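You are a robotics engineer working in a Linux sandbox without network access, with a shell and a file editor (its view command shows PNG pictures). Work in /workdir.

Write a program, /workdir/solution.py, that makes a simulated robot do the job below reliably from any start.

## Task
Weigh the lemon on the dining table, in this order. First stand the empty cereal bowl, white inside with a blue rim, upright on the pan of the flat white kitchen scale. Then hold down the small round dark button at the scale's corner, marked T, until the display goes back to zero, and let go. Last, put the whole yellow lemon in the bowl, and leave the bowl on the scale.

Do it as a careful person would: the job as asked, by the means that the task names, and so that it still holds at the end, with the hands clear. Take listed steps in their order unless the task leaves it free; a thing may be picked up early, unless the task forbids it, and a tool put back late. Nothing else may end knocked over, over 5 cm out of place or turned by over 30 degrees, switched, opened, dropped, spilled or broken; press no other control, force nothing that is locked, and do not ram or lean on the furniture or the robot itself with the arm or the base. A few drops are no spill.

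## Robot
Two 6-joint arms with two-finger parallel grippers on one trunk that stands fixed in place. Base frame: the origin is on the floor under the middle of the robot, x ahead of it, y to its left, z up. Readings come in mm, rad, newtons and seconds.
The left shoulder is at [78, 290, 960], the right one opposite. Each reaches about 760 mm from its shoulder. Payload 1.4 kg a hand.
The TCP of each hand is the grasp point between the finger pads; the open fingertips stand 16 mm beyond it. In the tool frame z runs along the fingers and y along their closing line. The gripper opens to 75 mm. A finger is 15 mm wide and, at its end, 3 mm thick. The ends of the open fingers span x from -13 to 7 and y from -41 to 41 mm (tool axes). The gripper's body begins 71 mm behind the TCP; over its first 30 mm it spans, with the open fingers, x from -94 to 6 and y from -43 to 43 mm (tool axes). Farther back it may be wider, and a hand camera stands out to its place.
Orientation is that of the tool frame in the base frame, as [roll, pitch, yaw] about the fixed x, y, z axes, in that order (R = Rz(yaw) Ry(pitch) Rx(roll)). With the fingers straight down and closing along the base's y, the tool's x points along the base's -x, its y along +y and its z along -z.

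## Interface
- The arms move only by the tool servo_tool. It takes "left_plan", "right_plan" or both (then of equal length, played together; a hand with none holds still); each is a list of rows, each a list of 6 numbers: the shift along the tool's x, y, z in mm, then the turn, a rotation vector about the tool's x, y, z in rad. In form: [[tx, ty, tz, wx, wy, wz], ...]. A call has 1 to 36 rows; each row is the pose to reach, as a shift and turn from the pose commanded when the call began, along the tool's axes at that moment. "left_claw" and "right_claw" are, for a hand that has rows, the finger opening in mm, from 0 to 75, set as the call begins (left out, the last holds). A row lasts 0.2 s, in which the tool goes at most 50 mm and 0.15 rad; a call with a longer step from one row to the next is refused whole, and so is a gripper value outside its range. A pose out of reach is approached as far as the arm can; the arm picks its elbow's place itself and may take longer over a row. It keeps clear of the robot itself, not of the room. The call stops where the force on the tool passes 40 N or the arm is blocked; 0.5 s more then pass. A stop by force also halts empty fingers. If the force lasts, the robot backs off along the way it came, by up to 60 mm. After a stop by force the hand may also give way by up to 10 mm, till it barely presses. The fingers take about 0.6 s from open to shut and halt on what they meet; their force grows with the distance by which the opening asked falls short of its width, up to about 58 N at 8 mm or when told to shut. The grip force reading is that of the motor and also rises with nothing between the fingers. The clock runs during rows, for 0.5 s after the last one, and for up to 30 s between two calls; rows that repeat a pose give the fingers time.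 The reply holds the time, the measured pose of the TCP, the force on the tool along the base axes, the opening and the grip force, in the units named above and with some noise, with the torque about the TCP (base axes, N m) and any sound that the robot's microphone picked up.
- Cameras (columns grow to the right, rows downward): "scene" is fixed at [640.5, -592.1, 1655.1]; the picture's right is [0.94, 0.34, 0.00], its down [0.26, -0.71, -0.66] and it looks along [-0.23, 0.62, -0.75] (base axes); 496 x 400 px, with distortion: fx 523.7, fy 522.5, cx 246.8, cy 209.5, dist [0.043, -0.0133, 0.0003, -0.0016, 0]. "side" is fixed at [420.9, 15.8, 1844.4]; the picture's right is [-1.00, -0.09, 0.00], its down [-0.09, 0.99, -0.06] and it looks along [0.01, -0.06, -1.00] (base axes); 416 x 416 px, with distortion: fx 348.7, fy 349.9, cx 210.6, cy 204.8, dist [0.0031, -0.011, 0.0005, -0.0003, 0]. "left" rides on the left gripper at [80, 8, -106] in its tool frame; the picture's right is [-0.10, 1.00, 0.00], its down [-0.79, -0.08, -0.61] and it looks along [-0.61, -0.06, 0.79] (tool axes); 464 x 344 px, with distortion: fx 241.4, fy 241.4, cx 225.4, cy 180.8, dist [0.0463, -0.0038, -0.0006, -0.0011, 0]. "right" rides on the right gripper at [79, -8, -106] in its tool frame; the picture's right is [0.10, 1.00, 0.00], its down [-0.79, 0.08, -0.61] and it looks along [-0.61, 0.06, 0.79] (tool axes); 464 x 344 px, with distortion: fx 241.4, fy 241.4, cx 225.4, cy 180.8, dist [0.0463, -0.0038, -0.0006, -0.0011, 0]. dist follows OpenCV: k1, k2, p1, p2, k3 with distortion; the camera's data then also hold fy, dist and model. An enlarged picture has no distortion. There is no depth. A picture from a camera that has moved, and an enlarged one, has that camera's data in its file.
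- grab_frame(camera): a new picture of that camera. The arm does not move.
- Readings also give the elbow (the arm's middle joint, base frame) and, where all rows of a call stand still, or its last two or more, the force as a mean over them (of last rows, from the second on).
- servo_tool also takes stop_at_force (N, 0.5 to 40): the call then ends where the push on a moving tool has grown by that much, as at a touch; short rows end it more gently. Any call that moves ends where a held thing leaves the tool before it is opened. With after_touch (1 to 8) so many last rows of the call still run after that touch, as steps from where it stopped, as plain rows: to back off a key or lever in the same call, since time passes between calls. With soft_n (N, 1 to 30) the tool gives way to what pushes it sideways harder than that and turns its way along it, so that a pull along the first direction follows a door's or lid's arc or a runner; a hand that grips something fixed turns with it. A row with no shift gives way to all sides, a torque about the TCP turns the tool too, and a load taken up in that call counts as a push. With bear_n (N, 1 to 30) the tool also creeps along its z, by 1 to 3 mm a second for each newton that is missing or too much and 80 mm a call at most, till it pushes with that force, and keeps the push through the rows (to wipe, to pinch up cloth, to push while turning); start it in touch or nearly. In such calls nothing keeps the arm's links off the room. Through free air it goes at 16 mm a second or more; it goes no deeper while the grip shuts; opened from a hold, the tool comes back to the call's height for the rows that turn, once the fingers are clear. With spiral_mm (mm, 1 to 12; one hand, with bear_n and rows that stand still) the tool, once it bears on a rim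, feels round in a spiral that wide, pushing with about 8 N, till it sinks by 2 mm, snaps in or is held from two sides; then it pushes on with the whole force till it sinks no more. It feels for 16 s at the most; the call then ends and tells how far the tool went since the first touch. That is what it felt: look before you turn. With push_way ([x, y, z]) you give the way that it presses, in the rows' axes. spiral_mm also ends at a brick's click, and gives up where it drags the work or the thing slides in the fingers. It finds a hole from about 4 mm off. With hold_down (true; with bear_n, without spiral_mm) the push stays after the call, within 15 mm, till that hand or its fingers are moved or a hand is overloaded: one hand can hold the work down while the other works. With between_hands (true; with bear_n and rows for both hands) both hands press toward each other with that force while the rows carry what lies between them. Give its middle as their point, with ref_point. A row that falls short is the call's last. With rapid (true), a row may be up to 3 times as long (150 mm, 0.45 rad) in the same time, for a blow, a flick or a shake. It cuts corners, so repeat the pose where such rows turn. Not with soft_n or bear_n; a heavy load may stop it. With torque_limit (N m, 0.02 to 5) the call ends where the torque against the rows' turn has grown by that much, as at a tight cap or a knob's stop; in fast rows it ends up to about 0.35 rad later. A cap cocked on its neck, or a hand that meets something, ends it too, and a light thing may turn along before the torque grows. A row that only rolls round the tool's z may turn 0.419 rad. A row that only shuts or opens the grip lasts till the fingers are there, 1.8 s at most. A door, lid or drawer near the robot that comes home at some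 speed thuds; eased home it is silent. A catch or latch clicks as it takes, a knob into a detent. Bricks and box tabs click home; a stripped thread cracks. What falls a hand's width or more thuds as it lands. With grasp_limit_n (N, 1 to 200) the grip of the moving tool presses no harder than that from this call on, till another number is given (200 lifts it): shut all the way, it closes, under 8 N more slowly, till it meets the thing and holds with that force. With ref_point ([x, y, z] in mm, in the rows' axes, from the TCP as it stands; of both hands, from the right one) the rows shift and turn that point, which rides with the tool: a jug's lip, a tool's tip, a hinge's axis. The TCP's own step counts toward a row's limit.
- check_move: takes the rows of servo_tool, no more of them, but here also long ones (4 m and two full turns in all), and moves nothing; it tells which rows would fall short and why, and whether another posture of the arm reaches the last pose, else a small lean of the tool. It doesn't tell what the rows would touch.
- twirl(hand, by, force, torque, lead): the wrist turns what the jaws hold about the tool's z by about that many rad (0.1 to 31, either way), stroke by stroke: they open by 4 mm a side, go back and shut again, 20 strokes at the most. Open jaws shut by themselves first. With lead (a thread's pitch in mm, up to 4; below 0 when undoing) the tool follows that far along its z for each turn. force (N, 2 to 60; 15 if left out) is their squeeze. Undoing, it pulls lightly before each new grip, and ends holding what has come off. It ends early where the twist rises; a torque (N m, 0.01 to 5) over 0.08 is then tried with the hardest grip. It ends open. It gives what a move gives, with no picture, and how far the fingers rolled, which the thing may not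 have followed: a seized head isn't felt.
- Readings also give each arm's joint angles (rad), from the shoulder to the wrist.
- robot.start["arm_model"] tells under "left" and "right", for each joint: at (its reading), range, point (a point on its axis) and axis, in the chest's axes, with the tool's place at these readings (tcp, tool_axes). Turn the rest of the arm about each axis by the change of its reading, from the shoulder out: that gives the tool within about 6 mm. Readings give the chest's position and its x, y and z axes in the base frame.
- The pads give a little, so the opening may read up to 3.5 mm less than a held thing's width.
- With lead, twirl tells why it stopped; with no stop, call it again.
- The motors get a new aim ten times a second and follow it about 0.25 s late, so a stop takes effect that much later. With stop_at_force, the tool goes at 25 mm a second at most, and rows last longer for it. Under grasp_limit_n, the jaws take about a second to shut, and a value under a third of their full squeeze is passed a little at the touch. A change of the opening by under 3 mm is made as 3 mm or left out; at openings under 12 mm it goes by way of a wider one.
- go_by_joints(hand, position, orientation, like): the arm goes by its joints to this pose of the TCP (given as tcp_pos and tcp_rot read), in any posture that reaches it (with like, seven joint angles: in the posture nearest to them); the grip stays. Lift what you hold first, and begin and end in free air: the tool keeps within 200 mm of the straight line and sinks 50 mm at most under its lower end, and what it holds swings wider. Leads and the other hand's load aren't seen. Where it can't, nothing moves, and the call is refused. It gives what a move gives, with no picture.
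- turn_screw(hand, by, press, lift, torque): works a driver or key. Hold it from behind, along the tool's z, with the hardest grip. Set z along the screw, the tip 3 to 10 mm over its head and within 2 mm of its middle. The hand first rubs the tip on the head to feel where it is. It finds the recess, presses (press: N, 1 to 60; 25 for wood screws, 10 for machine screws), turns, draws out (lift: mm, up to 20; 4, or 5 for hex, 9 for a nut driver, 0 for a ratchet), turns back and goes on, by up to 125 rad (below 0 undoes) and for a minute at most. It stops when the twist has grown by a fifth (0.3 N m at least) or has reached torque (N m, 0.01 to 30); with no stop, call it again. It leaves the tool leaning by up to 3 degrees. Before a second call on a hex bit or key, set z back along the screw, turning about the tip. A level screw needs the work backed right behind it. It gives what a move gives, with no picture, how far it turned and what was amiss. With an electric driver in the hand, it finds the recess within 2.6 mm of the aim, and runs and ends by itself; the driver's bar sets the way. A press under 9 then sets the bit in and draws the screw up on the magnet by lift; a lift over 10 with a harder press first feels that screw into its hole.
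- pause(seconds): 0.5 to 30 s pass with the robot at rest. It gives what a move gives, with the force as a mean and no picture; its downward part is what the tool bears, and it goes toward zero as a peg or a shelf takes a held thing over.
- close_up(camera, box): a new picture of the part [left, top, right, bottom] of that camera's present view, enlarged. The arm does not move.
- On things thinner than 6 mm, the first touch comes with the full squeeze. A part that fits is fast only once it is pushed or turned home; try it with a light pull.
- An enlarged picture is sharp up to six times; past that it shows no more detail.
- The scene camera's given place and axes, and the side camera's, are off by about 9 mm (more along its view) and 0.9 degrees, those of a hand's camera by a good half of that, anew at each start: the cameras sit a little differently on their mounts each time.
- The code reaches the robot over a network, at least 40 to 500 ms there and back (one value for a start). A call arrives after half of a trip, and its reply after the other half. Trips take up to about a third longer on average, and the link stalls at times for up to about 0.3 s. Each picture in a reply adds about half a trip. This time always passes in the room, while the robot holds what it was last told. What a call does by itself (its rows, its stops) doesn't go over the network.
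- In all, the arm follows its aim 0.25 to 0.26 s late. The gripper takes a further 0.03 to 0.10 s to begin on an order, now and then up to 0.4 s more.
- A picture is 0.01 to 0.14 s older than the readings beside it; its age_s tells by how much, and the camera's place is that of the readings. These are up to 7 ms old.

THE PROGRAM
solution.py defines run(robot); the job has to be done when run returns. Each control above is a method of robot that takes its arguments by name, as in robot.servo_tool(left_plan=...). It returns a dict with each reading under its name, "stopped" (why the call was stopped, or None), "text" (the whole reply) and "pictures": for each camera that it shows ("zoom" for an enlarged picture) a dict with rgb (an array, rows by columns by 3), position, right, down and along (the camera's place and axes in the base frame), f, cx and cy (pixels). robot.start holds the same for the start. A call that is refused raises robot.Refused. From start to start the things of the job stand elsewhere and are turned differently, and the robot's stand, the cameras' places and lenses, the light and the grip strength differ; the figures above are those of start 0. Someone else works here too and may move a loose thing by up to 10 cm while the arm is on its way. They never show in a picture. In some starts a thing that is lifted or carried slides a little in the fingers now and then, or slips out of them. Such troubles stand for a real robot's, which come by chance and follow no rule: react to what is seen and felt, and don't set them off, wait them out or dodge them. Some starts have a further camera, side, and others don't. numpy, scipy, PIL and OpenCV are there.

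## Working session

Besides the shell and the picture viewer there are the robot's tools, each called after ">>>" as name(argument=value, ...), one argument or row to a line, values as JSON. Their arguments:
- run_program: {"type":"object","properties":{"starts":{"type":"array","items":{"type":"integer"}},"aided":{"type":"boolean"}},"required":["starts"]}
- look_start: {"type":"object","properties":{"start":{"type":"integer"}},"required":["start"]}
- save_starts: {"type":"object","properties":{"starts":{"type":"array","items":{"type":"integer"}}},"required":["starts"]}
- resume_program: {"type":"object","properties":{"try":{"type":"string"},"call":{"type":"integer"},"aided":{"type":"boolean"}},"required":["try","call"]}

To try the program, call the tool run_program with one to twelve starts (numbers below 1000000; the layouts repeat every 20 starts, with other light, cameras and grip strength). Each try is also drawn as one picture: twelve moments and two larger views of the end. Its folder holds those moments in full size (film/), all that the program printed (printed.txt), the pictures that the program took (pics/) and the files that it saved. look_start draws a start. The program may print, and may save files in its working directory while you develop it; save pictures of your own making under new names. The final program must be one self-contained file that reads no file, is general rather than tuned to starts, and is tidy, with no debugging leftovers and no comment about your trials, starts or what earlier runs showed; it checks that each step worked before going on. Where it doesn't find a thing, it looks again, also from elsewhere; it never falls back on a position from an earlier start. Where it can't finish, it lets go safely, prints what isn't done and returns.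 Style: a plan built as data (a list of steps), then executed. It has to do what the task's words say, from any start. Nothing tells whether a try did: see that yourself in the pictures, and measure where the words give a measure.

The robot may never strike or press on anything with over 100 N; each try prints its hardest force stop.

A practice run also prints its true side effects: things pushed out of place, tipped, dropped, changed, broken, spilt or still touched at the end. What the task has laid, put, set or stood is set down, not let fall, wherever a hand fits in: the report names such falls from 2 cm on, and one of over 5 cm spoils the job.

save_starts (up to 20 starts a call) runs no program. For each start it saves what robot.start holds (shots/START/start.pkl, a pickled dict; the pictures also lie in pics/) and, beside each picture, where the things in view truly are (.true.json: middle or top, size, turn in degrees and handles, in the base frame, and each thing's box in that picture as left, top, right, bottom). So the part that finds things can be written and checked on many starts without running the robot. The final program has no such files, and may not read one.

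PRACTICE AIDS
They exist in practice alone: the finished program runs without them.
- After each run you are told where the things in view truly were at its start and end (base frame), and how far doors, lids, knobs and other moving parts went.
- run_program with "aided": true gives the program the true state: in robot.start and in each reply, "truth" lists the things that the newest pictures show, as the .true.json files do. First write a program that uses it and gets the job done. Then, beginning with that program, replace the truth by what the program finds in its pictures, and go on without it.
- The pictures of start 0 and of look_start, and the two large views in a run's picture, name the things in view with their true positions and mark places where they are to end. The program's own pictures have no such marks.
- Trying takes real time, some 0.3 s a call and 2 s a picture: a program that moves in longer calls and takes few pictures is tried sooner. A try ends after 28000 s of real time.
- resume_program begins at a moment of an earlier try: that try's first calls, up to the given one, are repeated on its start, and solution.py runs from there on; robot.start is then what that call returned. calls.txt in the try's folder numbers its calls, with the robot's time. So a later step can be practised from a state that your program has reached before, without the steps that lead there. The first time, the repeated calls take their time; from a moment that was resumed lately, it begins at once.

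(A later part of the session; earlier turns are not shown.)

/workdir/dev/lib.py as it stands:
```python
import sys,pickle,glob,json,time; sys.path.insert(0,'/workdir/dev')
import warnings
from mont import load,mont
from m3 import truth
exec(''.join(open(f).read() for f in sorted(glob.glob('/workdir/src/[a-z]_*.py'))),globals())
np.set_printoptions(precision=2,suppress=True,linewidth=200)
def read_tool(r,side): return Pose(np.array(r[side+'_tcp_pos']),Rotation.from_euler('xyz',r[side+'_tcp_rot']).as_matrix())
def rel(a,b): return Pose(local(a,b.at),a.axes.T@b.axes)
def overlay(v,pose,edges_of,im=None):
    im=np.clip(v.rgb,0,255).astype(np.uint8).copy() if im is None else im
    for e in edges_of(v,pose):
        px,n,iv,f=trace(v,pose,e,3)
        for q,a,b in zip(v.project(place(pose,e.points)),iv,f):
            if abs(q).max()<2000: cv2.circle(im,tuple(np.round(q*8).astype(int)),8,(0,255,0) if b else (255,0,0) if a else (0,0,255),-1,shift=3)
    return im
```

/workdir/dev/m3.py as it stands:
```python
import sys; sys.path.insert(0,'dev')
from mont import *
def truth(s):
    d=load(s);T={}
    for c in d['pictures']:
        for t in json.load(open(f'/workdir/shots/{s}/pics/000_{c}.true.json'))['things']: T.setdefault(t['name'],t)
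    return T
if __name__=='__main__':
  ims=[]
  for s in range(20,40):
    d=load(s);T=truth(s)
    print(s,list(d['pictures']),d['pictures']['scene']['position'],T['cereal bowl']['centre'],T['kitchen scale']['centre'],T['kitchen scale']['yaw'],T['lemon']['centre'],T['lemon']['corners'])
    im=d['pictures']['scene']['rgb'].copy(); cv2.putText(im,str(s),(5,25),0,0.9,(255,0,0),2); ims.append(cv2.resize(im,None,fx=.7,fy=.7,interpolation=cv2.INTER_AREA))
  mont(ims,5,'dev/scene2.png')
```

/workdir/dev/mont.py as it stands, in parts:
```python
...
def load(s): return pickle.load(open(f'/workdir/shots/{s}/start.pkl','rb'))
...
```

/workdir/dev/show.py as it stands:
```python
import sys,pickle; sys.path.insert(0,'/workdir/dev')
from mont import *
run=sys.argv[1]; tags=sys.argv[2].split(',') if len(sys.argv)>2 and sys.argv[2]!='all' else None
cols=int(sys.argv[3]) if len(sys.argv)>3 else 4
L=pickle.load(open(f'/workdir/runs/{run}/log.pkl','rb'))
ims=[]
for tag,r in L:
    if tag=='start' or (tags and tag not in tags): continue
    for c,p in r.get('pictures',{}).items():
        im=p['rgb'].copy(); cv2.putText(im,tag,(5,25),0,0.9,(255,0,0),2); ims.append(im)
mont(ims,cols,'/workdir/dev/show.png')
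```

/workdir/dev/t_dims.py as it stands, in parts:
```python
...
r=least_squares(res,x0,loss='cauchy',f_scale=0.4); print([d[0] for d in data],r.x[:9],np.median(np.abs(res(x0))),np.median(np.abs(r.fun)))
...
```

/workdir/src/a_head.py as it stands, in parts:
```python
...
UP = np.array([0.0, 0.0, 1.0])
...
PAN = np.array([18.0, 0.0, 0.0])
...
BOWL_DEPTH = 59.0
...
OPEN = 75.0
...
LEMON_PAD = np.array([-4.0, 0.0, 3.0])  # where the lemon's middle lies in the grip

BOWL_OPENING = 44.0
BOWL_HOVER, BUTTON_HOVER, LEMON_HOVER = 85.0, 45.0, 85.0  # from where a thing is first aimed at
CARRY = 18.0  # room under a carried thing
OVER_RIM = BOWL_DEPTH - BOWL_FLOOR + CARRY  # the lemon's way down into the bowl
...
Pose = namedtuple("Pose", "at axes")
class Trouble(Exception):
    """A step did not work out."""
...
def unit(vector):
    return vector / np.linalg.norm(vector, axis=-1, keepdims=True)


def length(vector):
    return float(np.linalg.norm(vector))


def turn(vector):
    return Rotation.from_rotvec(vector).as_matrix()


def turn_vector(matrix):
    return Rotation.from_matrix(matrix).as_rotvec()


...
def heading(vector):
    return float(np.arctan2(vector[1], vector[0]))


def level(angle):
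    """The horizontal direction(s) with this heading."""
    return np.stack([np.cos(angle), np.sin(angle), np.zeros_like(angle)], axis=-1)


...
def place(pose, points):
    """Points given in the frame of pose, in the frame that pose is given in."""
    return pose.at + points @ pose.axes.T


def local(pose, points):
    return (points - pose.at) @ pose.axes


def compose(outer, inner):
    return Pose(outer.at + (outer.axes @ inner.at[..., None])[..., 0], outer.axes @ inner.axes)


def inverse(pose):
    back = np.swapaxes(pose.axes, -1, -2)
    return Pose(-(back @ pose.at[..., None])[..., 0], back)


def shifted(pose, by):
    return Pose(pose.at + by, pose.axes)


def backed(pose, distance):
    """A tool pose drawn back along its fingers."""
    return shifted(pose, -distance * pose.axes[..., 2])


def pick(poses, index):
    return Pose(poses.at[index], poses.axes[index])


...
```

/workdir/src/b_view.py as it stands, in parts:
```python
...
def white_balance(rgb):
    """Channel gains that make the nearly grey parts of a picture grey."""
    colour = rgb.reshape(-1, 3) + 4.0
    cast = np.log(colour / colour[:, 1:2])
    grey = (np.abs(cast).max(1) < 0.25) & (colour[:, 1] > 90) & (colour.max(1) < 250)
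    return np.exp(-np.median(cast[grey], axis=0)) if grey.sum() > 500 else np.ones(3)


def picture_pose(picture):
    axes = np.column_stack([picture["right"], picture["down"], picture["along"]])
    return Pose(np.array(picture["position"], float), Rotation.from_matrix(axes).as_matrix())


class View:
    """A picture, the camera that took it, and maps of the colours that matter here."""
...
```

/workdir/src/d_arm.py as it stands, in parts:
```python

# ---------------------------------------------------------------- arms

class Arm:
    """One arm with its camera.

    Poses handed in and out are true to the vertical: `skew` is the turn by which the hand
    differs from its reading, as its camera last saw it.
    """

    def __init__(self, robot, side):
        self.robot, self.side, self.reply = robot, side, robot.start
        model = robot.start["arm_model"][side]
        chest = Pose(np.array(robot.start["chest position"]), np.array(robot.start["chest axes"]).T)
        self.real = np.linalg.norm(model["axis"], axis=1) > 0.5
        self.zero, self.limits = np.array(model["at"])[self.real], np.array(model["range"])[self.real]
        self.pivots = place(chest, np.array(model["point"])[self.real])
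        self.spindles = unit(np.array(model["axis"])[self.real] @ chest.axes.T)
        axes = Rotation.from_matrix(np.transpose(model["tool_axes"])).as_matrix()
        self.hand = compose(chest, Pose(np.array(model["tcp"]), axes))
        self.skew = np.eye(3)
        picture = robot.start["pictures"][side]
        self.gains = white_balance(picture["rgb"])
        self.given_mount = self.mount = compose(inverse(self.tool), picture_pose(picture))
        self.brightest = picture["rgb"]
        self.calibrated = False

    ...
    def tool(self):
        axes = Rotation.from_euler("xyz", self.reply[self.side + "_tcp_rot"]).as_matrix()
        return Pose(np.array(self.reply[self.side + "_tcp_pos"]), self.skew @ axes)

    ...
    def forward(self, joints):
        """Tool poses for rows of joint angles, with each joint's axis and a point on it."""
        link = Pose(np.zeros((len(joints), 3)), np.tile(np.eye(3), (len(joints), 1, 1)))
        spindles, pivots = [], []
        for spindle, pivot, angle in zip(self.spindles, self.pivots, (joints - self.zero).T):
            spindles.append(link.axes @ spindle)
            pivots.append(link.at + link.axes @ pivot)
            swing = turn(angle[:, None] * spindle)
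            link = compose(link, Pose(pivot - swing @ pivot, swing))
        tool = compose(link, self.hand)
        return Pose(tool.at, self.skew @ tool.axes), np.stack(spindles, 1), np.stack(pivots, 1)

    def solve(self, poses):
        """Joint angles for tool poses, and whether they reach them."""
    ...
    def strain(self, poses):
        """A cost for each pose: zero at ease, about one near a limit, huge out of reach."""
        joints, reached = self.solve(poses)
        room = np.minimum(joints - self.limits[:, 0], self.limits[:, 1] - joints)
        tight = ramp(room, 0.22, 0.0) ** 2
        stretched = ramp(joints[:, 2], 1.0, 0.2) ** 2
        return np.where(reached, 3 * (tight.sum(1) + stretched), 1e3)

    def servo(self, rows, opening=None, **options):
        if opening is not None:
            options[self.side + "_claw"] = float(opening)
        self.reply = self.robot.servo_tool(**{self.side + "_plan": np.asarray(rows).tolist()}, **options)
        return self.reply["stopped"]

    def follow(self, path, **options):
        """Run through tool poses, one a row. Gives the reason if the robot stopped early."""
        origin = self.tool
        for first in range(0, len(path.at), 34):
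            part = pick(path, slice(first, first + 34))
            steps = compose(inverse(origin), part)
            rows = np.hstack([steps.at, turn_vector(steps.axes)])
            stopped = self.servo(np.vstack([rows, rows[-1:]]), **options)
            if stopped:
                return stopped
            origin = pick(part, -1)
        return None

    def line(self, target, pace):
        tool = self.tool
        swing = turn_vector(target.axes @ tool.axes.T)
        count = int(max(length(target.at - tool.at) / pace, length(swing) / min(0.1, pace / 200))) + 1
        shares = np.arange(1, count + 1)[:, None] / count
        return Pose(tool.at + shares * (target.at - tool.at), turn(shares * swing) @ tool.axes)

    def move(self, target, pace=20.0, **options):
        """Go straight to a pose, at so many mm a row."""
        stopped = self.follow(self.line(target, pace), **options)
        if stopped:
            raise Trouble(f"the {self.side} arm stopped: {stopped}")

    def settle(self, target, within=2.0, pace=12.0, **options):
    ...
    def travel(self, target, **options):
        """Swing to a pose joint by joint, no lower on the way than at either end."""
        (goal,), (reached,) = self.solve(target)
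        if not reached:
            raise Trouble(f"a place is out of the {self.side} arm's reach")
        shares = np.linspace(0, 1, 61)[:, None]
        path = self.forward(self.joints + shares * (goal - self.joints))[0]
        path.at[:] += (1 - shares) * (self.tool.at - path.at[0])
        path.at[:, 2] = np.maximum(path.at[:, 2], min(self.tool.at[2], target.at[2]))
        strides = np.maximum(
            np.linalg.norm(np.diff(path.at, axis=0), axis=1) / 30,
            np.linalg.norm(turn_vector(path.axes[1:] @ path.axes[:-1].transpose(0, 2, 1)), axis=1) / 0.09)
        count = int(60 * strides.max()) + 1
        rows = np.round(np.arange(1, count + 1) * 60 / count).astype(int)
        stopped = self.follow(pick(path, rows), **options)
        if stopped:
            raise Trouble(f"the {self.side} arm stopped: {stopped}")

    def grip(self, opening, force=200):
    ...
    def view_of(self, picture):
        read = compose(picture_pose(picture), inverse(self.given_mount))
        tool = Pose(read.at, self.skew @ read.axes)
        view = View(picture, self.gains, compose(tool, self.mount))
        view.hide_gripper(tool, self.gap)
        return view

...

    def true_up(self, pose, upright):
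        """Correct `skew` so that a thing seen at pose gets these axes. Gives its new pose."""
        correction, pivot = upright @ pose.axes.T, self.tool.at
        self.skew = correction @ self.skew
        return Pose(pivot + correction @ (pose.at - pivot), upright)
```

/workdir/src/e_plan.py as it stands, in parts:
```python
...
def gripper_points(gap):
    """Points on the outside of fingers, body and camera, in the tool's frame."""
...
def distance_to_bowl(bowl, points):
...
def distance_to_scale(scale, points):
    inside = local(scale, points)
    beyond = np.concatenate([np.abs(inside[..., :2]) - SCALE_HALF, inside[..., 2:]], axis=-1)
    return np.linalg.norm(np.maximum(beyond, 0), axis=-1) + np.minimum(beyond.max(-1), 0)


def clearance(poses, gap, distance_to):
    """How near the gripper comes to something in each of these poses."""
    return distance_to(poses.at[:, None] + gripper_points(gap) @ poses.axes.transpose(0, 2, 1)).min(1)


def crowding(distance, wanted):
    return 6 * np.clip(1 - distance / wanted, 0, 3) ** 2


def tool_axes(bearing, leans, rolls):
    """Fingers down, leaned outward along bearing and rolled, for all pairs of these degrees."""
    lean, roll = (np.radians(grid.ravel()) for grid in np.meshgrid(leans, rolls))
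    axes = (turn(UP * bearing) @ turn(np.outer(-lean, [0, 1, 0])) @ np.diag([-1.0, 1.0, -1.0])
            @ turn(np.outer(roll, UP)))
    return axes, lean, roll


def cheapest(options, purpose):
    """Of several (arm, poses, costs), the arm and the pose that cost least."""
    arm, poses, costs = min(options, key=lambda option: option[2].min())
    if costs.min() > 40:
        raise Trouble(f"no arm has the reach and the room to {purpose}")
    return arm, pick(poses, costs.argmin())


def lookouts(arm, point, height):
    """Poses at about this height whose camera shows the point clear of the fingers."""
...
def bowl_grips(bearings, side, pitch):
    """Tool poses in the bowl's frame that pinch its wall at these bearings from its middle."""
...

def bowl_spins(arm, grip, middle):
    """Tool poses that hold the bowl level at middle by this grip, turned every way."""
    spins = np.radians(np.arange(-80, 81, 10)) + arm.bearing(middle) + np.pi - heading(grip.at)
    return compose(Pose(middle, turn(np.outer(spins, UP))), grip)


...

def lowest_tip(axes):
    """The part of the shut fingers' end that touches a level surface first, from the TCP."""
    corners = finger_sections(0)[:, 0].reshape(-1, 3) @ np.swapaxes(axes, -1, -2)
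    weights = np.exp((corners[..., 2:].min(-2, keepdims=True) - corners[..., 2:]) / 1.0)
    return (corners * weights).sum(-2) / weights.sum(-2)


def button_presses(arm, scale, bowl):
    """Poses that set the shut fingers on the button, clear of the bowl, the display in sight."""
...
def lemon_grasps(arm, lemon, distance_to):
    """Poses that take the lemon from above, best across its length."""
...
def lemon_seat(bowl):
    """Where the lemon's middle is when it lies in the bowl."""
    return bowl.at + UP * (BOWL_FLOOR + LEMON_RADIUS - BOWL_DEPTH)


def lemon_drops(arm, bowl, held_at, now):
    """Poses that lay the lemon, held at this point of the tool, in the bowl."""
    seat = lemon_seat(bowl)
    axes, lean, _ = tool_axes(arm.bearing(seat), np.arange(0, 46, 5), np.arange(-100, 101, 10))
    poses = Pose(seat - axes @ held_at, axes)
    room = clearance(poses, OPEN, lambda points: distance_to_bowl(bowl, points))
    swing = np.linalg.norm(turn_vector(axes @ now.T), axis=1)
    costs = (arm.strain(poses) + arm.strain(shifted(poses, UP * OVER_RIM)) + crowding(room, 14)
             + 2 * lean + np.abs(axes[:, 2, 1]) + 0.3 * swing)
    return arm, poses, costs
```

```bash
cd /workdir; python - <<'EOF'
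import re
p='src/d_arm.py'; s=open(p).read()
s=s.replace('''    Poses handed in and out are true to the vertical: `skew` is the turn by which the hand
    differs from its reading, as its camera last saw it.
    """''','''    The hand does not quite lie where it is read. `skew` and `offset` are the turn and the shift
    between the two, as its camera last saw them; poses handed in and out allow for both.
    """''')
s=s.replace("        self.skew = np.eye(3)\n","        self.skew, self.offset = np.eye(3), np.zeros(3)\n")
s=s.replace('''        return Pose(np.array(self.reply[self.side + "_tcp_pos"]), self.skew @ axes)''','''        return Pose(self.offset + self.reply[self.side + "_tcp_pos"], self.skew @ axes)''')
s=s.replace('''        link = Pose(np.zeros((len(joints), 3)), np.tile(np.eye(3), (len(joints), 1, 1)))''','''        link = Pose(np.tile(self.offset, (len(joints), 1)), np.tile(np.eye(3), (len(joints), 1, 1)))''')
s=s.replace('''            steps = compose(inverse(origin), part)
            rows = np.hstack([steps.at, turn_vector(steps.axes)])
            stopped = self.servo(np.vstack([rows, rows[-1:]]), **options)
            if stopped:
                return stopped
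            origin = pick(part, -1)
        return None
''','''            rows = np.hstack([(part.at - origin.at) @ self.skew.T @ origin.axes,
                              turn_vector(origin.axes.T @ part.axes)])
            stopped = self.servo(np.vstack([rows, rows[-1:]]), **options)
            origin = pick(part, -1)
            if stopped or length(self.tool.at - origin.at) > 25:
                raise Trouble(f"the {self.side} arm stopped: {stopped or 'it fell short'}")
''')
s=s.replace('''        """Run through tool poses, one a row. Gives the reason if the robot stopped early."""''','''        """Run through tool poses, one a row."""''')
s=s.replace('''        stopped = self.follow(self.line(target, pace), **options)
        if stopped:
            raise Trouble(f"the {self.side} arm stopped: {stopped}")
''','''        self.follow(self.line(target, pace), **options)
''')
s=s.replace('''        stopped = self.follow(pick(path, rows), **options)
        if stopped:
            raise Trouble(f"the {self.side} arm stopped: {stopped}")
''','''        self.follow(pick(path, rows), **options)
''')
s=s.replace("        tool = Pose(read.at, self.skew @ read.axes)","        tool = Pose(read.at + self.offset, self.skew @ read.axes)")
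i=s.index("    def true_up")
s=s[:i]+'''    def look_closer(self, box):
        return self.view_of(self.robot.close_up(camera=self.side, box=box)["pictures"]["zoom"])

    def true_up(self, seen, known):
        """Correct skew and offset so that a thing seen at one pose lies at its known one."""
        correction, tool = compose(known, inverse(seen)), self.tool
        self.skew = correction.axes @ self.skew
        self.offset = self.offset + place(correction, tool.at) - tool.at


class RoomCamera:
    """A fixed camera."""

    def __init__(self, robot, name):
        self.robot, self.name = robot, name
        self.gains = white_balance(robot.start["pictures"][name]["rgb"])
        self.correction = Pose(np.zeros(3), np.eye(3))

    def view_of(self, picture):
        return View(picture, self.gains, compose(self.correction, picture_pose(picture)))

    def look(self):
        return self.view_of(self.robot.grab_frame(camera=self.name)["pictures"][self.name])

    def look_closer(self, box):
        return self.view_of(self.robot.close_up(camera=self.name, box=box)["pictures"]["zoom"])
'''
s=s.replace("# ---------------------------------------------------------------- arms","# ---------------------------------------------------------------- arms and cameras")
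open(p,'w').write(s)

p='src/e_plan.py'; s=open(p).read()
i=s.index("def bowl_spins"); j=s.index("def lowest_tip")
s=s[:i]+'''def bowl_seat(scale):
    """Where the middle of the bowl's rim is when it stands on the pan."""
    return place(scale, PAN) + UP * BOWL_DEPTH


def bowl_drops(arm, grip, scale):
    """Poses that stand the bowl, held by this grip, on the pan; short of its middle if need be."""
    seat = bowl_seat(scale)
    bearing = arm.bearing(seat)
    spin, short = (grid.ravel() for grid in np.meshgrid(np.radians(np.arange(-80, 81, 10)), [0, 7, 14, 28]))
    bowls = Pose(seat - np.outer(short, level(bearing)),
                 turn(np.outer(spin + bearing + np.pi - heading(grip.at), UP)))
    poses = compose(bowls, grip)
    costs = arm.strain(poses) + arm.strain(shifted(poses, UP * CARRY)) + short / 5 + 0.3 * np.abs(spin)
    return arm, poses, costs


def bowl_grasps(arm, bowl, scale, distance_to):
    """Ways to take the bowl by its wall so that it can also be stood on the scale."""
    offsets = np.radians(np.arange(-80, 81, 10))
    toward = heading(local(bowl, arm.pivots[0]))
    at, axes, costs = [], [], []
    for side in (1, -1):
        for pitch in np.radians([0, -10, -20]):
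            grips = bowl_grips(toward + offsets, side, pitch)
            grasps = compose(bowl, grips)
            facing = unit(bowl_seat(scale) - bowl.at) @ grasps.axes[:, :, 0].T
            at.append(grasps.at)
            axes.append(grasps.axes)
            costs.append(arm.strain(grasps) + 0.5 * arm.strain(backed(grasps, BOWL_HOVER))
                         + bowl_drops(arm, pick(grips, 0), scale)[2].min()
                         + crowding(clearance(grasps, BOWL_OPENING, distance_to), 15)
                         + 2 * abs(pitch) + 0.3 * np.abs(offsets) + 0.3 * facing)
    return arm, Pose(np.concatenate(at), np.concatenate(axes)), np.concatenate(costs)


'''+s[j:]
s=s.replace("    room = clearance(poses, OPEN, lambda points: distance_to_bowl(bowl, points))","    room = clearance(poses, arm.gap + LET_GO, lambda points: distance_to_bowl(bowl, points))")
open(p,'w').write(s)
p='src/a_head.py'; s=open(p).read()
s=s.replace("BOWL_OPENING = 44.0\n","BOWL_OPENING = 44.0\nLET_GO = 13.0  # by which the fingers open to free the lemon\n")
open(p,'w').write(s)
EOF
cat > dev/t_plan.py <<'EOF'
from lib import *
class R: pass
for s in range(20):
    d=load(s);T=truth(s);r=R();r.start=d
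    arms=[Arm(r,x) for x in('left','right')]
    scale=Pose(np.array(T['kitchen scale']['centre'])+UP*9,np.eye(3)); bowl=Pose(np.array(T['cereal bowl']['centre'])+UP*28,np.eye(3)); lemon=Pose(np.array(T['lemon']['centre']),np.eye(3))
    goal=place(scale,PAN)+UP*59; on=Pose(goal,np.eye(3))
    def desc(opts):
        try: a,p=cheapest(opts,'x')
        except Trouble: return 'NONE',arms[0],arms[0].tool
        q=a.solve(p)[0][0]
        return f"{a.side[0]} c{min(o[2].min() for o in opts):.1f} ln{np.degrees(np.arccos(-p.axes[2,2])):.0f} xz{np.degrees(np.arcsin(p.axes[2,0])):.0f} q{q[[2,3,5]].round(1)}",a,p
    t0=time.time()
    tab=lambda P: np.minimum(P[...,2]-750,distance_to_scale(scale,P))
    b,a,pp=desc([bowl_grasps(a,bowl,scale,tab) for a in arms]); t1=time.time()
    grip=compose(inverse(bowl),pp)
    bd,a,pp=desc([bowl_drops(a,grip,scale)]); short=length(compose(pp,inverse(grip)).at-goal)
    p,a,pp=desc([button_presses(a,scale,on) for a in arms]); cl=clearance(pick(pp,None),0,lambda P:distance_to_bowl(on,P))
    dd=lambda P:np.minimum(tab(P),distance_to_bowl(on,P))
    l,a,pp=desc([lemon_grasps(a,lemon,dd) for a in arms]); cl2=clearance(pick(pp,None),75,dd)
    a.reply=dict(a.reply); a.reply[a.side+'_finger_gap']=52
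    dr,a,pp=desc([lemon_drops(a,on,LEMON_PAD,pp.axes)]); cl3=clearance(pick(pp,None),65,lambda P:distance_to_bowl(on,P))
    print(s,'B',b,'>',bd,round(short),'| T',p,cl.round(),'| L',l,cl2.round(),'| D',dr,cl3.round(),f'{t1-t0:.1f}')
print([desc([lookouts(a,scale.at,900)])[0] for a in arms])
EOF
cd dev; python t_plan.py
```

```text
0 B r c0.5 ln19 xz-0 q[ 2.   0.3 -1.5] > r c0.8 ln19 xz-0 q[ 0.8  0.9 -1.8] 0 | T r c0.9 ln15 xz-5 q[1.  0.8 1.1] [25.] | L l c0.2 ln5 xz-5 q[1.2 0.9 0. ] [13.] | D l c3.0 ln35 xz-35 q[0.9 0.5 0. ] [7.] 0.6
1 B r c-0.3 ln19 xz-0 q[ 2.4  0.2 -1.4] > r c0.0 ln19 xz-0 q[ 1.3  0.6 -1.4] 0 | T r c0.7 ln10 xz-3 q[1.4 0.7 1.1] [21.] | L l c0.5 ln0 xz0 q[ 1.3  0.9 -0.2] [13.] | D l c2.7 ln30 xz-30 q[1.  0.6 0. ] [8.] 0.7
2 B r c-0.3 ln19 xz0 q[ 1.6  0.5 -1.5] > r c0.0 ln19 xz0 q[ 1.1  0.7 -1.4] 0 | T r c0.5 ln10 xz-2 q[1.2 0.8 1.3] [25.] | L l c0.0 ln0 xz0 q[1.6 0.8 0.2] [14.] | D l c2.4 ln30 xz-30 q[ 1.2  0.5 -0. ] [8.] 0.7
3 B l c0.0 ln19 xz0 q[0.8 0.9 1.7] > l c0.0 ln19 xz0 q[1.4 0.6 1.4] 0 | T r c1.1 ln20 xz-3 q[1.  0.7 1.3] [35.] | L l c0.4 ln10 xz-10 q[ 1.1  0.9 -0. ] [13.] | D l c2.7 ln35 xz-35 q[ 1.1  0.4 -0. ] [7.] 0.5
4 B r c-0.3 ln19 xz0 q[ 1.9  0.3 -1.5] > r c0.0 ln19 xz0 q[ 1.3  0.6 -1.4] 0 | T r c0.7 ln10 xz-3 q[1.4 0.7 1.1] [21.] | L l c0.6 ln10 xz-9 q[1.  0.9 0.3] [10.] | D l c2.7 ln30 xz-30 q[ 1.   0.6 -0. ] [8.] 0.6
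5 B r c5.5 ln27 xz-19 q[ 1.7  0.5 -1.6] > r c5.0 ln27 xz-19 q[ 0.6  0.9 -1.3] 14 | T r c1.1 ln20 xz-3 q[1.  0.7 1.3] [35.] | L l c0.0 ln0 xz0 q[ 1.3  0.9 -0. ] [14.] | D l c2.7 ln35 xz-35 q[ 1.1  0.4 -0. ] [7.] 0.6
6 B r c-0.2 ln19 xz-0 q[ 1.9  0.3 -1.5] > r c0.1 ln19 xz-0 q[ 1.   0.8 -1.6] 0 | T r c0.6 ln10 xz-3 q[1.  0.9 1.1] [24.] | L l c0.6 ln5 xz-5 q[ 1.2  0.9 -0.2] [13.] | D l c4.8 ln40 xz-40 q[0.9 0.4 0. ] [4.] 0.7
7 B r c-0.3 ln19 xz0 q[ 1.8  0.4 -1.5] > r c0.0 ln19 xz0 q[ 1.6  0.5 -1.4] 0 | T r c0.5 ln5 xz-1 q[1.5 0.7 1.3] [21.] | L l c0.0 ln0 xz0 q[1.8 0.7 0.3] [14.] | D l c2.2 ln25 xz-25 q[ 1.2  0.6 -0. ] [8.] 0.7
8 B r c0.4 ln19 xz0 q[ 1.1  0.7 -1.5] > r c0.7 ln19 xz0 q[ 0.8  0.9 -1.8] 0 | T r c0.9 ln15 xz-5 q[1.  0.8 1.1] [25.] | L l c0.2 ln5 xz-5 q[ 1.2  0.9 -0. ] [13.] | D l c3.0 ln35 xz-35 q[ 0.9  0.5 -0. ] [7.] 0.6
9 B r c-0.3 ln19 xz-0 q[ 2.1  0.3 -1.5] > r c0.0 ln19 xz-0 q[ 1.2  0.7 -1.4] 0 | T r c0.4 ln5 xz-0 q[1.1 0.9 1.5] [21.] | L l c0.3 ln5 xz-5 q[ 1.  1. -0.] [13.] | D l c1.4 ln0 xz0 q[1.  1.1 1.7] [9.] 0.7
10 B r c-0.1 ln19 xz0 q[ 1.6  0.5 -1.5] > r c0.2 ln19 xz0 q[ 0.9  0.8 -1.8] 0 | T r c0.8 ln15 xz-3 q[1.1 0.7 1.3] [27.] | L l c0.0 ln0 xz0 q[ 1.4  0.9 -0. ] [14.] | D l c2.2 ln25 xz-25 q[ 1.2  0.6 -0. ] [8.] 0.7
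11 B r c0.5 ln19 xz0 q[ 1.3  0.6 -1.5] > r c0.8 ln19 xz0 q[ 0.8  0.9 -1.8] 0 | T r c0.9 ln15 xz-5 q[1.  0.8 1.1] [25.] | L l c4.8 ln10 xz2 q[0.6 1.1 1.7] [7.] | D l c3.4 ln35 xz-35 q[ 0.9  0.5 -0. ] [7.] 0.7
12 B l c0.4 ln19 xz0 q[0.7 0.9 1.7] > l c0.0 ln19 xz0 q[1.2 0.7 1.4] 0 | T r c0.9 ln15 xz-5 q[1.  0.8 1.1] [25.] | L l c0.2 ln5 xz-5 q[1.2 0.9 0. ] [13.] | D l c3.0 ln35 xz-35 q[0.9 0.5 0. ] [7.] 0.7
13 B r c-0.3 ln19 xz0 q[ 2.   0.3 -1.5] > r c0.0 ln19 xz0 q[ 1.1  0.7 -1.4] 0 | T r c0.5 ln10 xz-2 q[1.2 0.8 1.3] [25.] | L l c0.6 ln0 xz0 q[ 1.4  0.9 -0.3] [11.] | D l c2.4 ln30 xz-30 q[1.2 0.5 0. ] [8.] 0.6
14 B r c-0.2 ln19 xz0 q[ 2.1  0.3 -1.5] > r c0.1 ln19 xz0 q[ 1.   0.8 -1.6] 0 | T r c0.6 ln10 xz-3 q[1.  0.9 1.1] [24.] | L l c0.1 ln0 xz0 q[1.  1.  0.2] [14.] | D l c4.8 ln40 xz-40 q[ 0.9  0.4 -0. ] [4.] 0.7
15 B r c-0.3 ln19 xz0 q[ 2.3  0.2 -1.5] > r c0.0 ln19 xz0 q[ 1.1  0.7 -1.4] 0 | T r c0.5 ln10 xz-2 q[1.2 0.8 1.3] [25.] | L l c0.0 ln0 xz0 q[1.4 0.9 0. ] [14.] | D l c2.4 ln30 xz-30 q[1.2 0.5 0. ] [8.] 0.6
16 B r c-0.3 ln19 xz0 q[ 1.4  0.6 -1.5] > r c0.0 ln19 xz0 q[ 1.1  0.7 -1.4] 0 | T r c0.5 ln10 xz-2 q[1.2 0.8 1.3] [25.] | L l c1.0 ln0 xz0 q[1.3 0.9 1.1] [11.] | D l c2.7 ln30 xz-30 q[ 1.2  0.5 -0. ] [8.] 0.7
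17 B r c-0.3 ln19 xz0 q[ 1.8  0.4 -1.5] > r c0.0 ln19 xz0 q[ 1.1  0.7 -1.4] 0 | T r c0.5 ln10 xz-2 q[1.2 0.8 1.3] [25.] | L l c0.0 ln0 xz0 q[1.2 0.9 0.2] [14.] | D l c2.4 ln30 xz-30 q[1.2 0.5 0. ] [8.] 0.6
18 B r c-0.3 ln19 xz0 q[ 1.7  0.4 -1.5] > r c0.0 ln19 xz0 q[ 1.3  0.6 -1.4] 0 | T r c0.7 ln10 xz-3 q[1.4 0.7 1.1] [21.] | L l c0.0 ln0 xz0 q[ 1.4  0.9 -0. ] [14.] | D l c2.7 ln30 xz-30 q[ 1.   0.6 -0. ] [8.] 0.7
19 B r c-0.3 ln19 xz0 q[ 1.8  0.4 -1.5] > r c0.0 ln19 xz0 q[ 1.4  0.6 -1.4] 0 | T r c0.6 ln10 xz-2 q[1.5 0.7 1.3] [23.] | L l c0.3 ln0 xz0 q[ 1.8  0.7 -0.2] [14.] | D l c1.9 ln15 xz-15 q[1.  0.9 0. ] [8.] 0.6
['l c0.2 ln10 xz-10 q[ 1.   1.2 -0. ]', 'r c0.3 ln20 xz-20 q[ 1.  1. -0.]']
```

```bash
cd /workdir/dev; python - <<'EOF'
import pickle
for run in ('003_start0','004_start9'):
    L=pickle.load(open(f'/workdir/runs/{run}/log.pkl','rb'))
    print([(t,list(r.get('pictures',{}))) for t,r in L if r.get('pictures')])
EOF
cat t_dims.py | head -40; python show.py 004_start9 all 6
```

```text
[('start', ['scene', 'right', 'left', 'side']), ('a', ['left']), ('az', ['zoom']), ('b', ['left']), ('bz', ['zoom']), ('c', ['left']), ('d', ['left']), ('dz', ['zoom']), ('f', ['left']), ('g', ['left']), ('gs', ['zoom']), ('h', ['right']), ('i', ['right']), ('k', ['right']), ('ks', ['scene']), ('l', ['right']), ('ls', ['scene']), ('bs', ['zoom']), ('ss', ['zoom'])]
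[('start', ['scene', 'right', 'left', 'side']), ('a', ['left']), ('az', ['zoom']), ('b', ['left']), ('bz', ['zoom']), ('c', ['left']), ('cz', ['zoom']), ('d', ['left']), ('dz', ['zoom']), ('e', ['left']), ('ez', ['zoom']), ('f', ['left']), ('fz', ['zoom']), ('g', ['left']), ('gz', ['zoom']), ('h', ['left']), ('hz', ['zoom']), ('h2', ['left']), ('h2z', ['zoom']), ('j', ['right']), ('jz', ['zoom']), ('k', ['right']), ('kz', ['zoom']), ('l', ['left']), ('lz', ['zoom']), ('m', ['left']), ('mz', ['zoom']), ('n', ['left']), ('nz', ['zoom']), ('o', ['side']), ('oz', ['zoom']), ('p', ['side']), ('pz', ['zoom'])]
from lib import *
import lib
def mount_of(d,side):
    p=d['pictures'][side]; g=white_balance(p['rgb'])
    return camera_mount(View(p,g,rel(read_tool(d,side),picture_pose(p))),75),g
data=[]
for run,s in (('003_start0',0),('004_start9',9)):
    L=pickle.load(open(f'/workdir/runs/{run}/log.pkl','rb')); d=L[0][1]; last=d
    m,g=mount_of(d,'left'); S=np.array(truth(s)['kitchen scale']['centre'])+UP*9
    for t,r in L[1:]:
        if 'time' in r: last=r
        for c,p in r.get('pictures',{}).items():
            if (c=='left' and t in 'abcd') or t in('az','bz','dz','ss','oz'):
                tool=read_tool(last,'left')
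                if t in('ss','oz'): v=View(p,white_balance(d['pictures']['side']['rgb']))
                else: v=View(p,g,compose(tool,m)); v.hide_gripper(tool,last['left_finger_gap'])
                gs=sweep(v,scale_probes(v),S,(60,60),np.radians([-10,0,10]),12)
                pose=fit_scale(v,gs[:2],spread_of(25,20,4,8))
                if pose is not None: data.append((t,v,pose))
obs=[]
for t,v,pose in data:
    tr=[trace(v,pose,e,4) for e in scale_edges(v,pose)]; obs.append(tr)
def res(x):
    rc,th,dx,dy,hx,hy,rb,bz,grow=x[:9]; out=[]
    for i,((t,v,pose),tr) in enumerate(zip(data,obs)):
        E=scale_edges(v,pose); P=moved(pose,x[9+6*i:15+6*i]*[1,1,1,.01,.01,.01])
        a=E[0].points.copy(); o=E[0].outward; corner=(np.abs(o[:,:2])>1e-6).all(1)
        a[corner,:2]+=(rc-SCALE_CORNER)*(o[corner,:2]-np.sign(o[corner,:2])); a[:,2]*=th/SCALE_PLATE
        b=(E[1].points-DISPLAY)*[hx/DISPLAY_HALF[0],hy/DISPLAY_HALF[1],1]+[dx,dy,0]
        c=E[2].points+(rb-BUTTON_RADIUS)*E[2].outward; c[:,2]*=bz/3
        for pts,(px,n,iv,f) in zip((a,b,c),tr):
            out.append((((v.project(place(P,pts))-px)*n).sum(1))[f&iv])
    return np.concatenate(out+[[grow]])
x0=np.r_[20,5,-86,0,12,30,9,3,0,np.zeros(6*len(data))]
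r=least_squares(res,x0,loss='cauchy',f_scale=0.4); print([d[0] for d in data],r.x[:9],np.median(np.abs(res(x0))),np.median(np.abs(r.fun)))
# lemon from above
L=pickle.load(open('/workdir/runs/004_start9/log.pkl','rb'))
p=[r for t,r in L if t=='pz'][0]['pictures']['zoom']; v=View(p,np.ones(3))
m=(v.yellow>0.5).astype(np.uint8); c=max(cv2.findContours(m,0,1)[0],key=len)[:,0].astype(float)
rays=v.rays(c); P=v.camera.at+rays*((777-v.camera.at[2])/rays[:,2])[:,None]
```

View /workdir/dev/show.png

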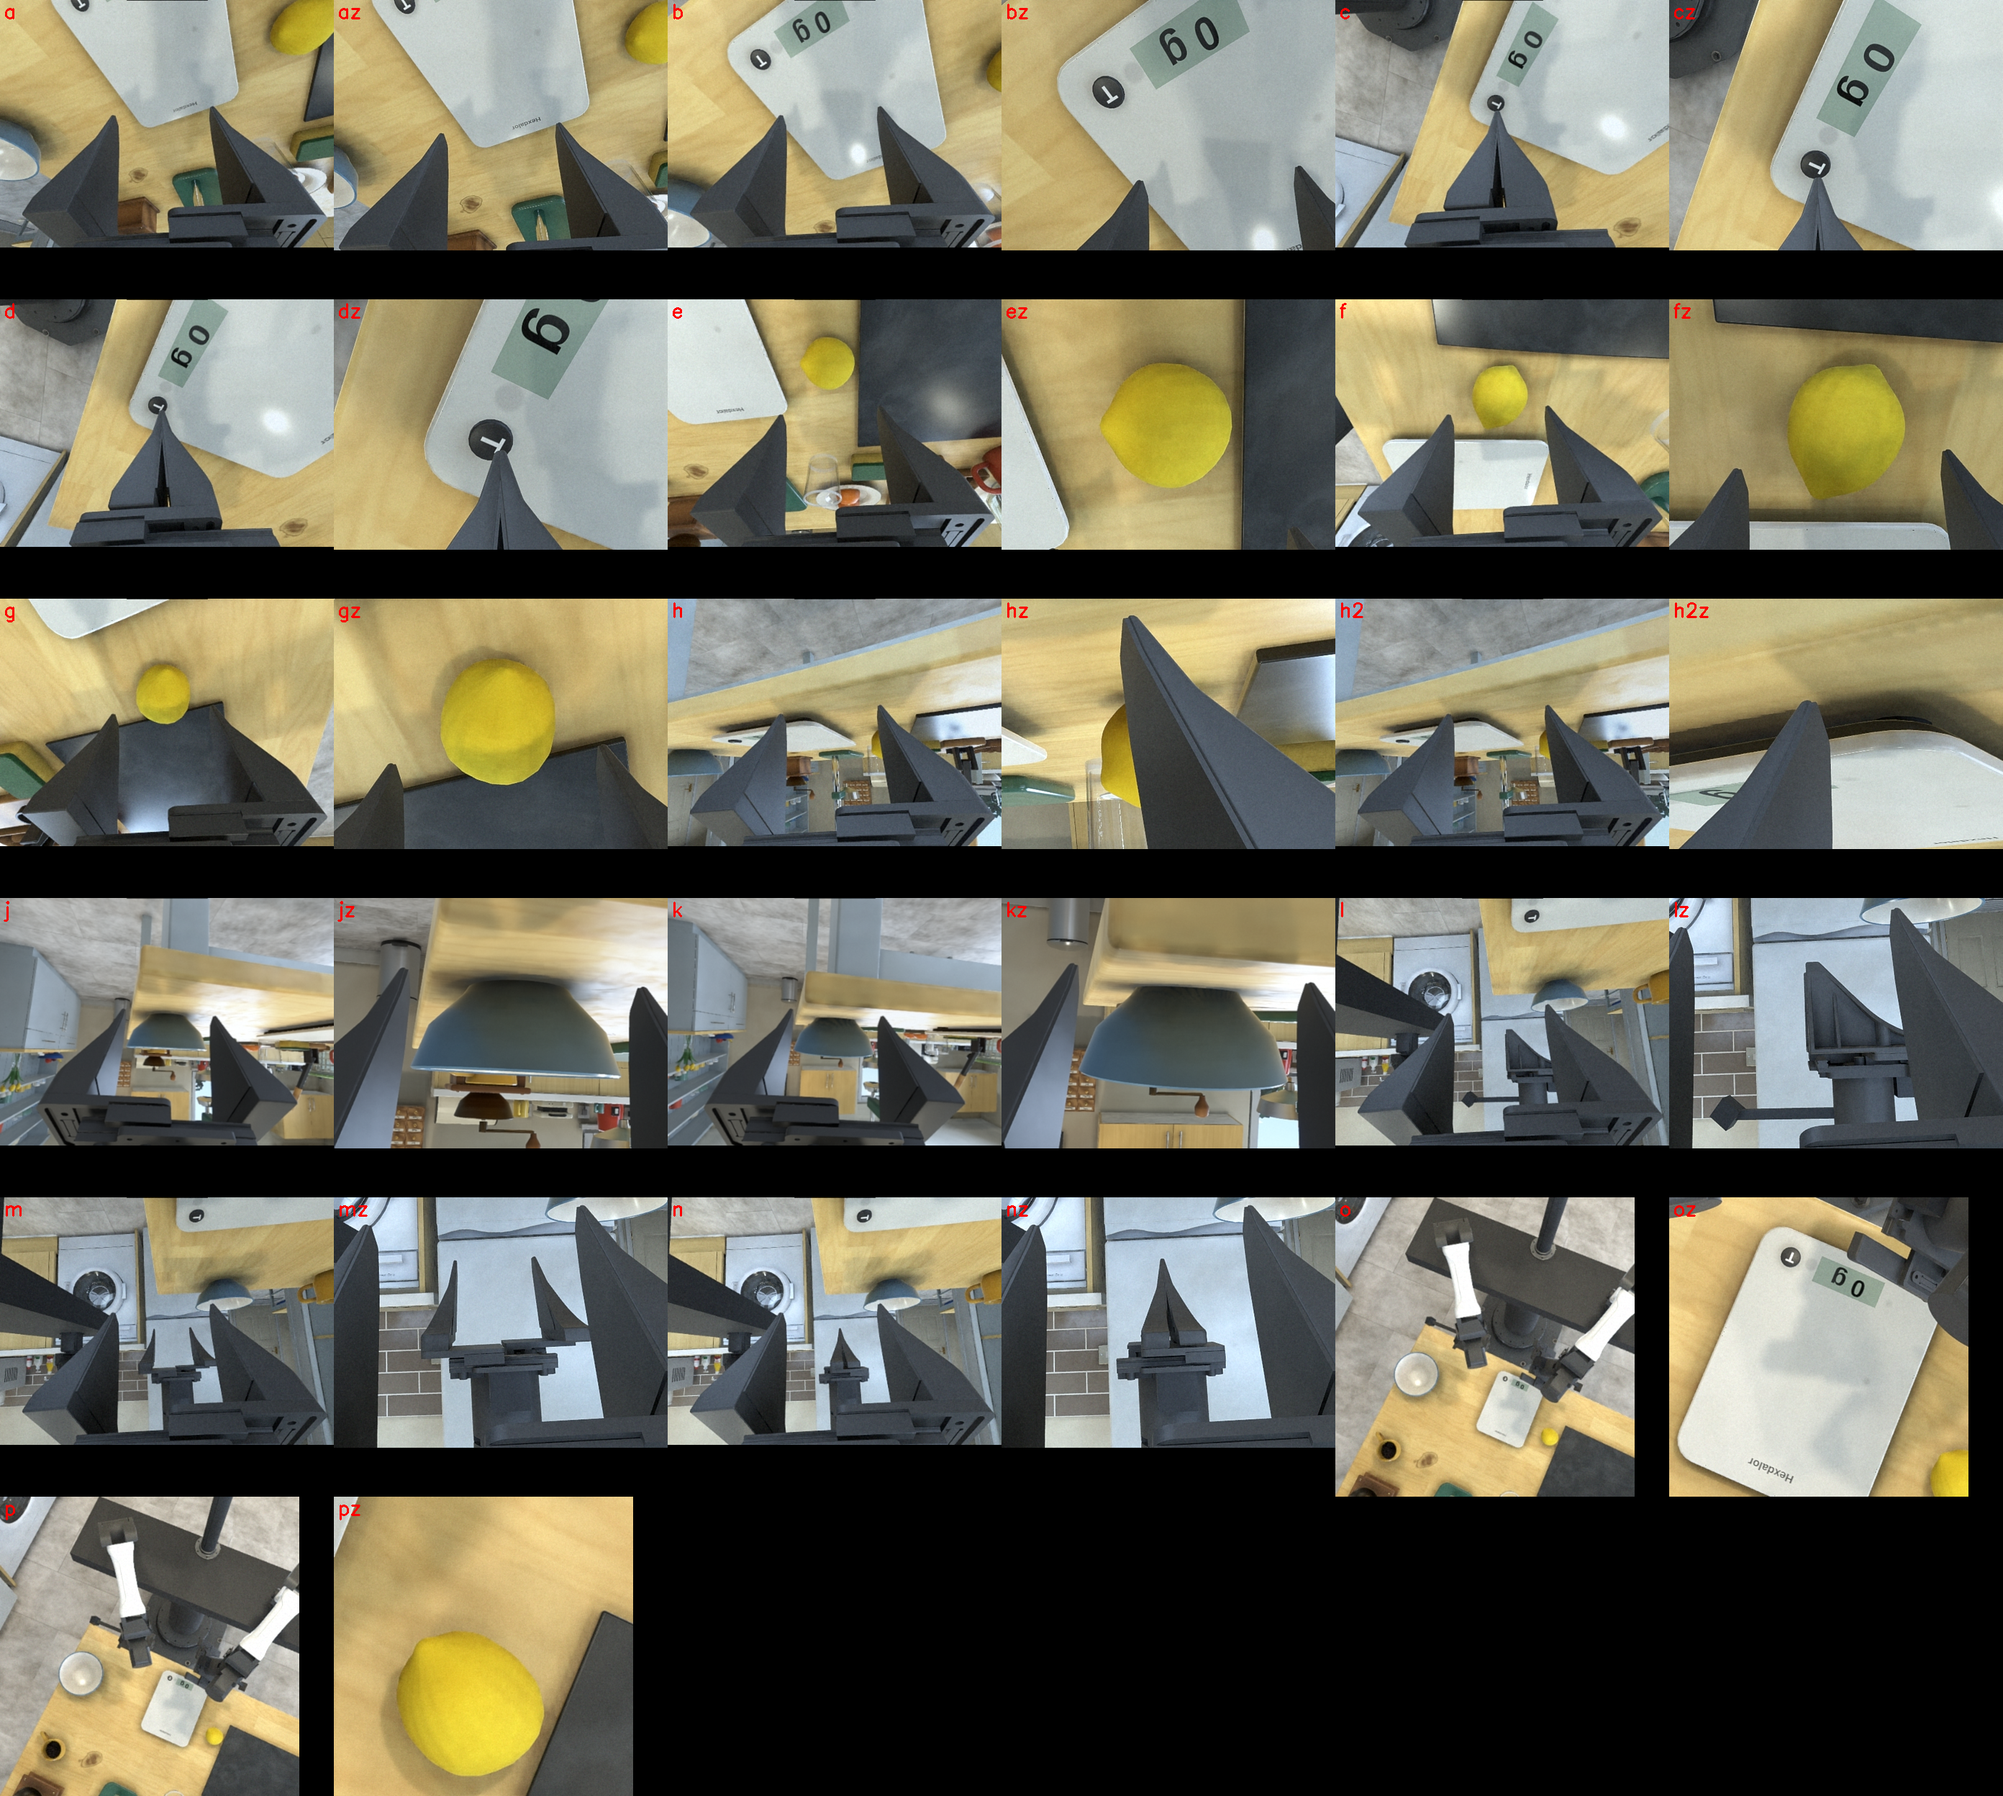

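```bash
cd /workdir/dev; python - <<'EOF'
from lib import *
on=Pose(np.zeros(3),np.eye(3)); seat=lemon_seat(on)
for gap in (65,):
  G=gripper_points(gap)
  for roll in (0,90):
    for lean in (0,10,20,30,40):
        axes=tool_axes(0.,[lean],[roll])[0][0]
        for up,back in ((0,0),(4,0),(4,6)):
            P=seat+UP*up-[back,0,0]-axes@LEMON_PAD+G@axes.T
            d=distance_to_bowl(on,P); print(roll,lean,up,back,d.min().round(1),G[d.argmin()],end=' | ')
        print()
EOF
```

```text
0 0 0 0 9.0 [  5.  -35.5  16. ] | 0 0 4 0 11.9 [-44.33 -48.5  -29.  ] | 0 0 4 6 10.6 [  5.  -35.5  16. ] | 
0 10 0 0 8.4 [  5.  -35.5  16. ] | 0 10 4 0 11.3 [  5.  -35.5  16. ] | 0 10 4 6 10.2 [  5.  -35.5  16. ] | 
0 20 0 0 8.0 [  5.  -35.5  16. ] | 0 20 4 0 10.9 [  5.  -35.5  16. ] | 0 20 4 6 10.1 [  5.  -35.5  16. ] | 
0 30 0 0 7.8 [  5.  -35.5  16. ] | 0 30 4 0 10.7 [  5.  -35.5  16. ] | 0 30 4 6 10.1 [  7.  -52.5 -38. ] | 
0 40 0 0 4.3 [  7.   -55.17 -44.67] | 0 40 4 0 7.0 [  7.   -55.17 -44.67] | 0 40 4 6 4.8 [  7.  -52.5 -38. ] | 
90 0 0 0 9.0 [ 5.  35.5 16. ] | 90 0 4 0 11.9 [-44.33 -48.5  -29.  ] | 90 0 4 6 7.9 [  5.  -35.5  16. ] | 
90 10 0 0 2.7 [-44.33 -48.5  -29.  ] | 90 10 4 0 4.1 [-44.33 -48.5  -29.  ] | 90 10 4 6 -0.5 [-44.33 -48.5  -29.  ] | 
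90 20 0 0 -1.9 [-29.5  -55.17 -44.67] | 90 20 4 0 -1.5 [-44.33 -48.5  -29.  ] | 90 20 4 6 -1.4 [-22.5 -52.5 -38. ] | 
90 30 0 0 -1.9 [  7.  -52.5 -38. ] | 90 30 4 0 -1.9 [-22.5 -52.5 -38. ] | 90 30 4 6 -1.5 [-36.67 -44.5  -20.  ] | 
90 40 0 0 -1.9 [-18.67 -48.5  -29.  ] | 90 40 4 0 -1.8 [-36.67 -44.5  -20.  ] | 90 40 4 6 -1.1 [-36.5  -32.5  -51.33] | 
```

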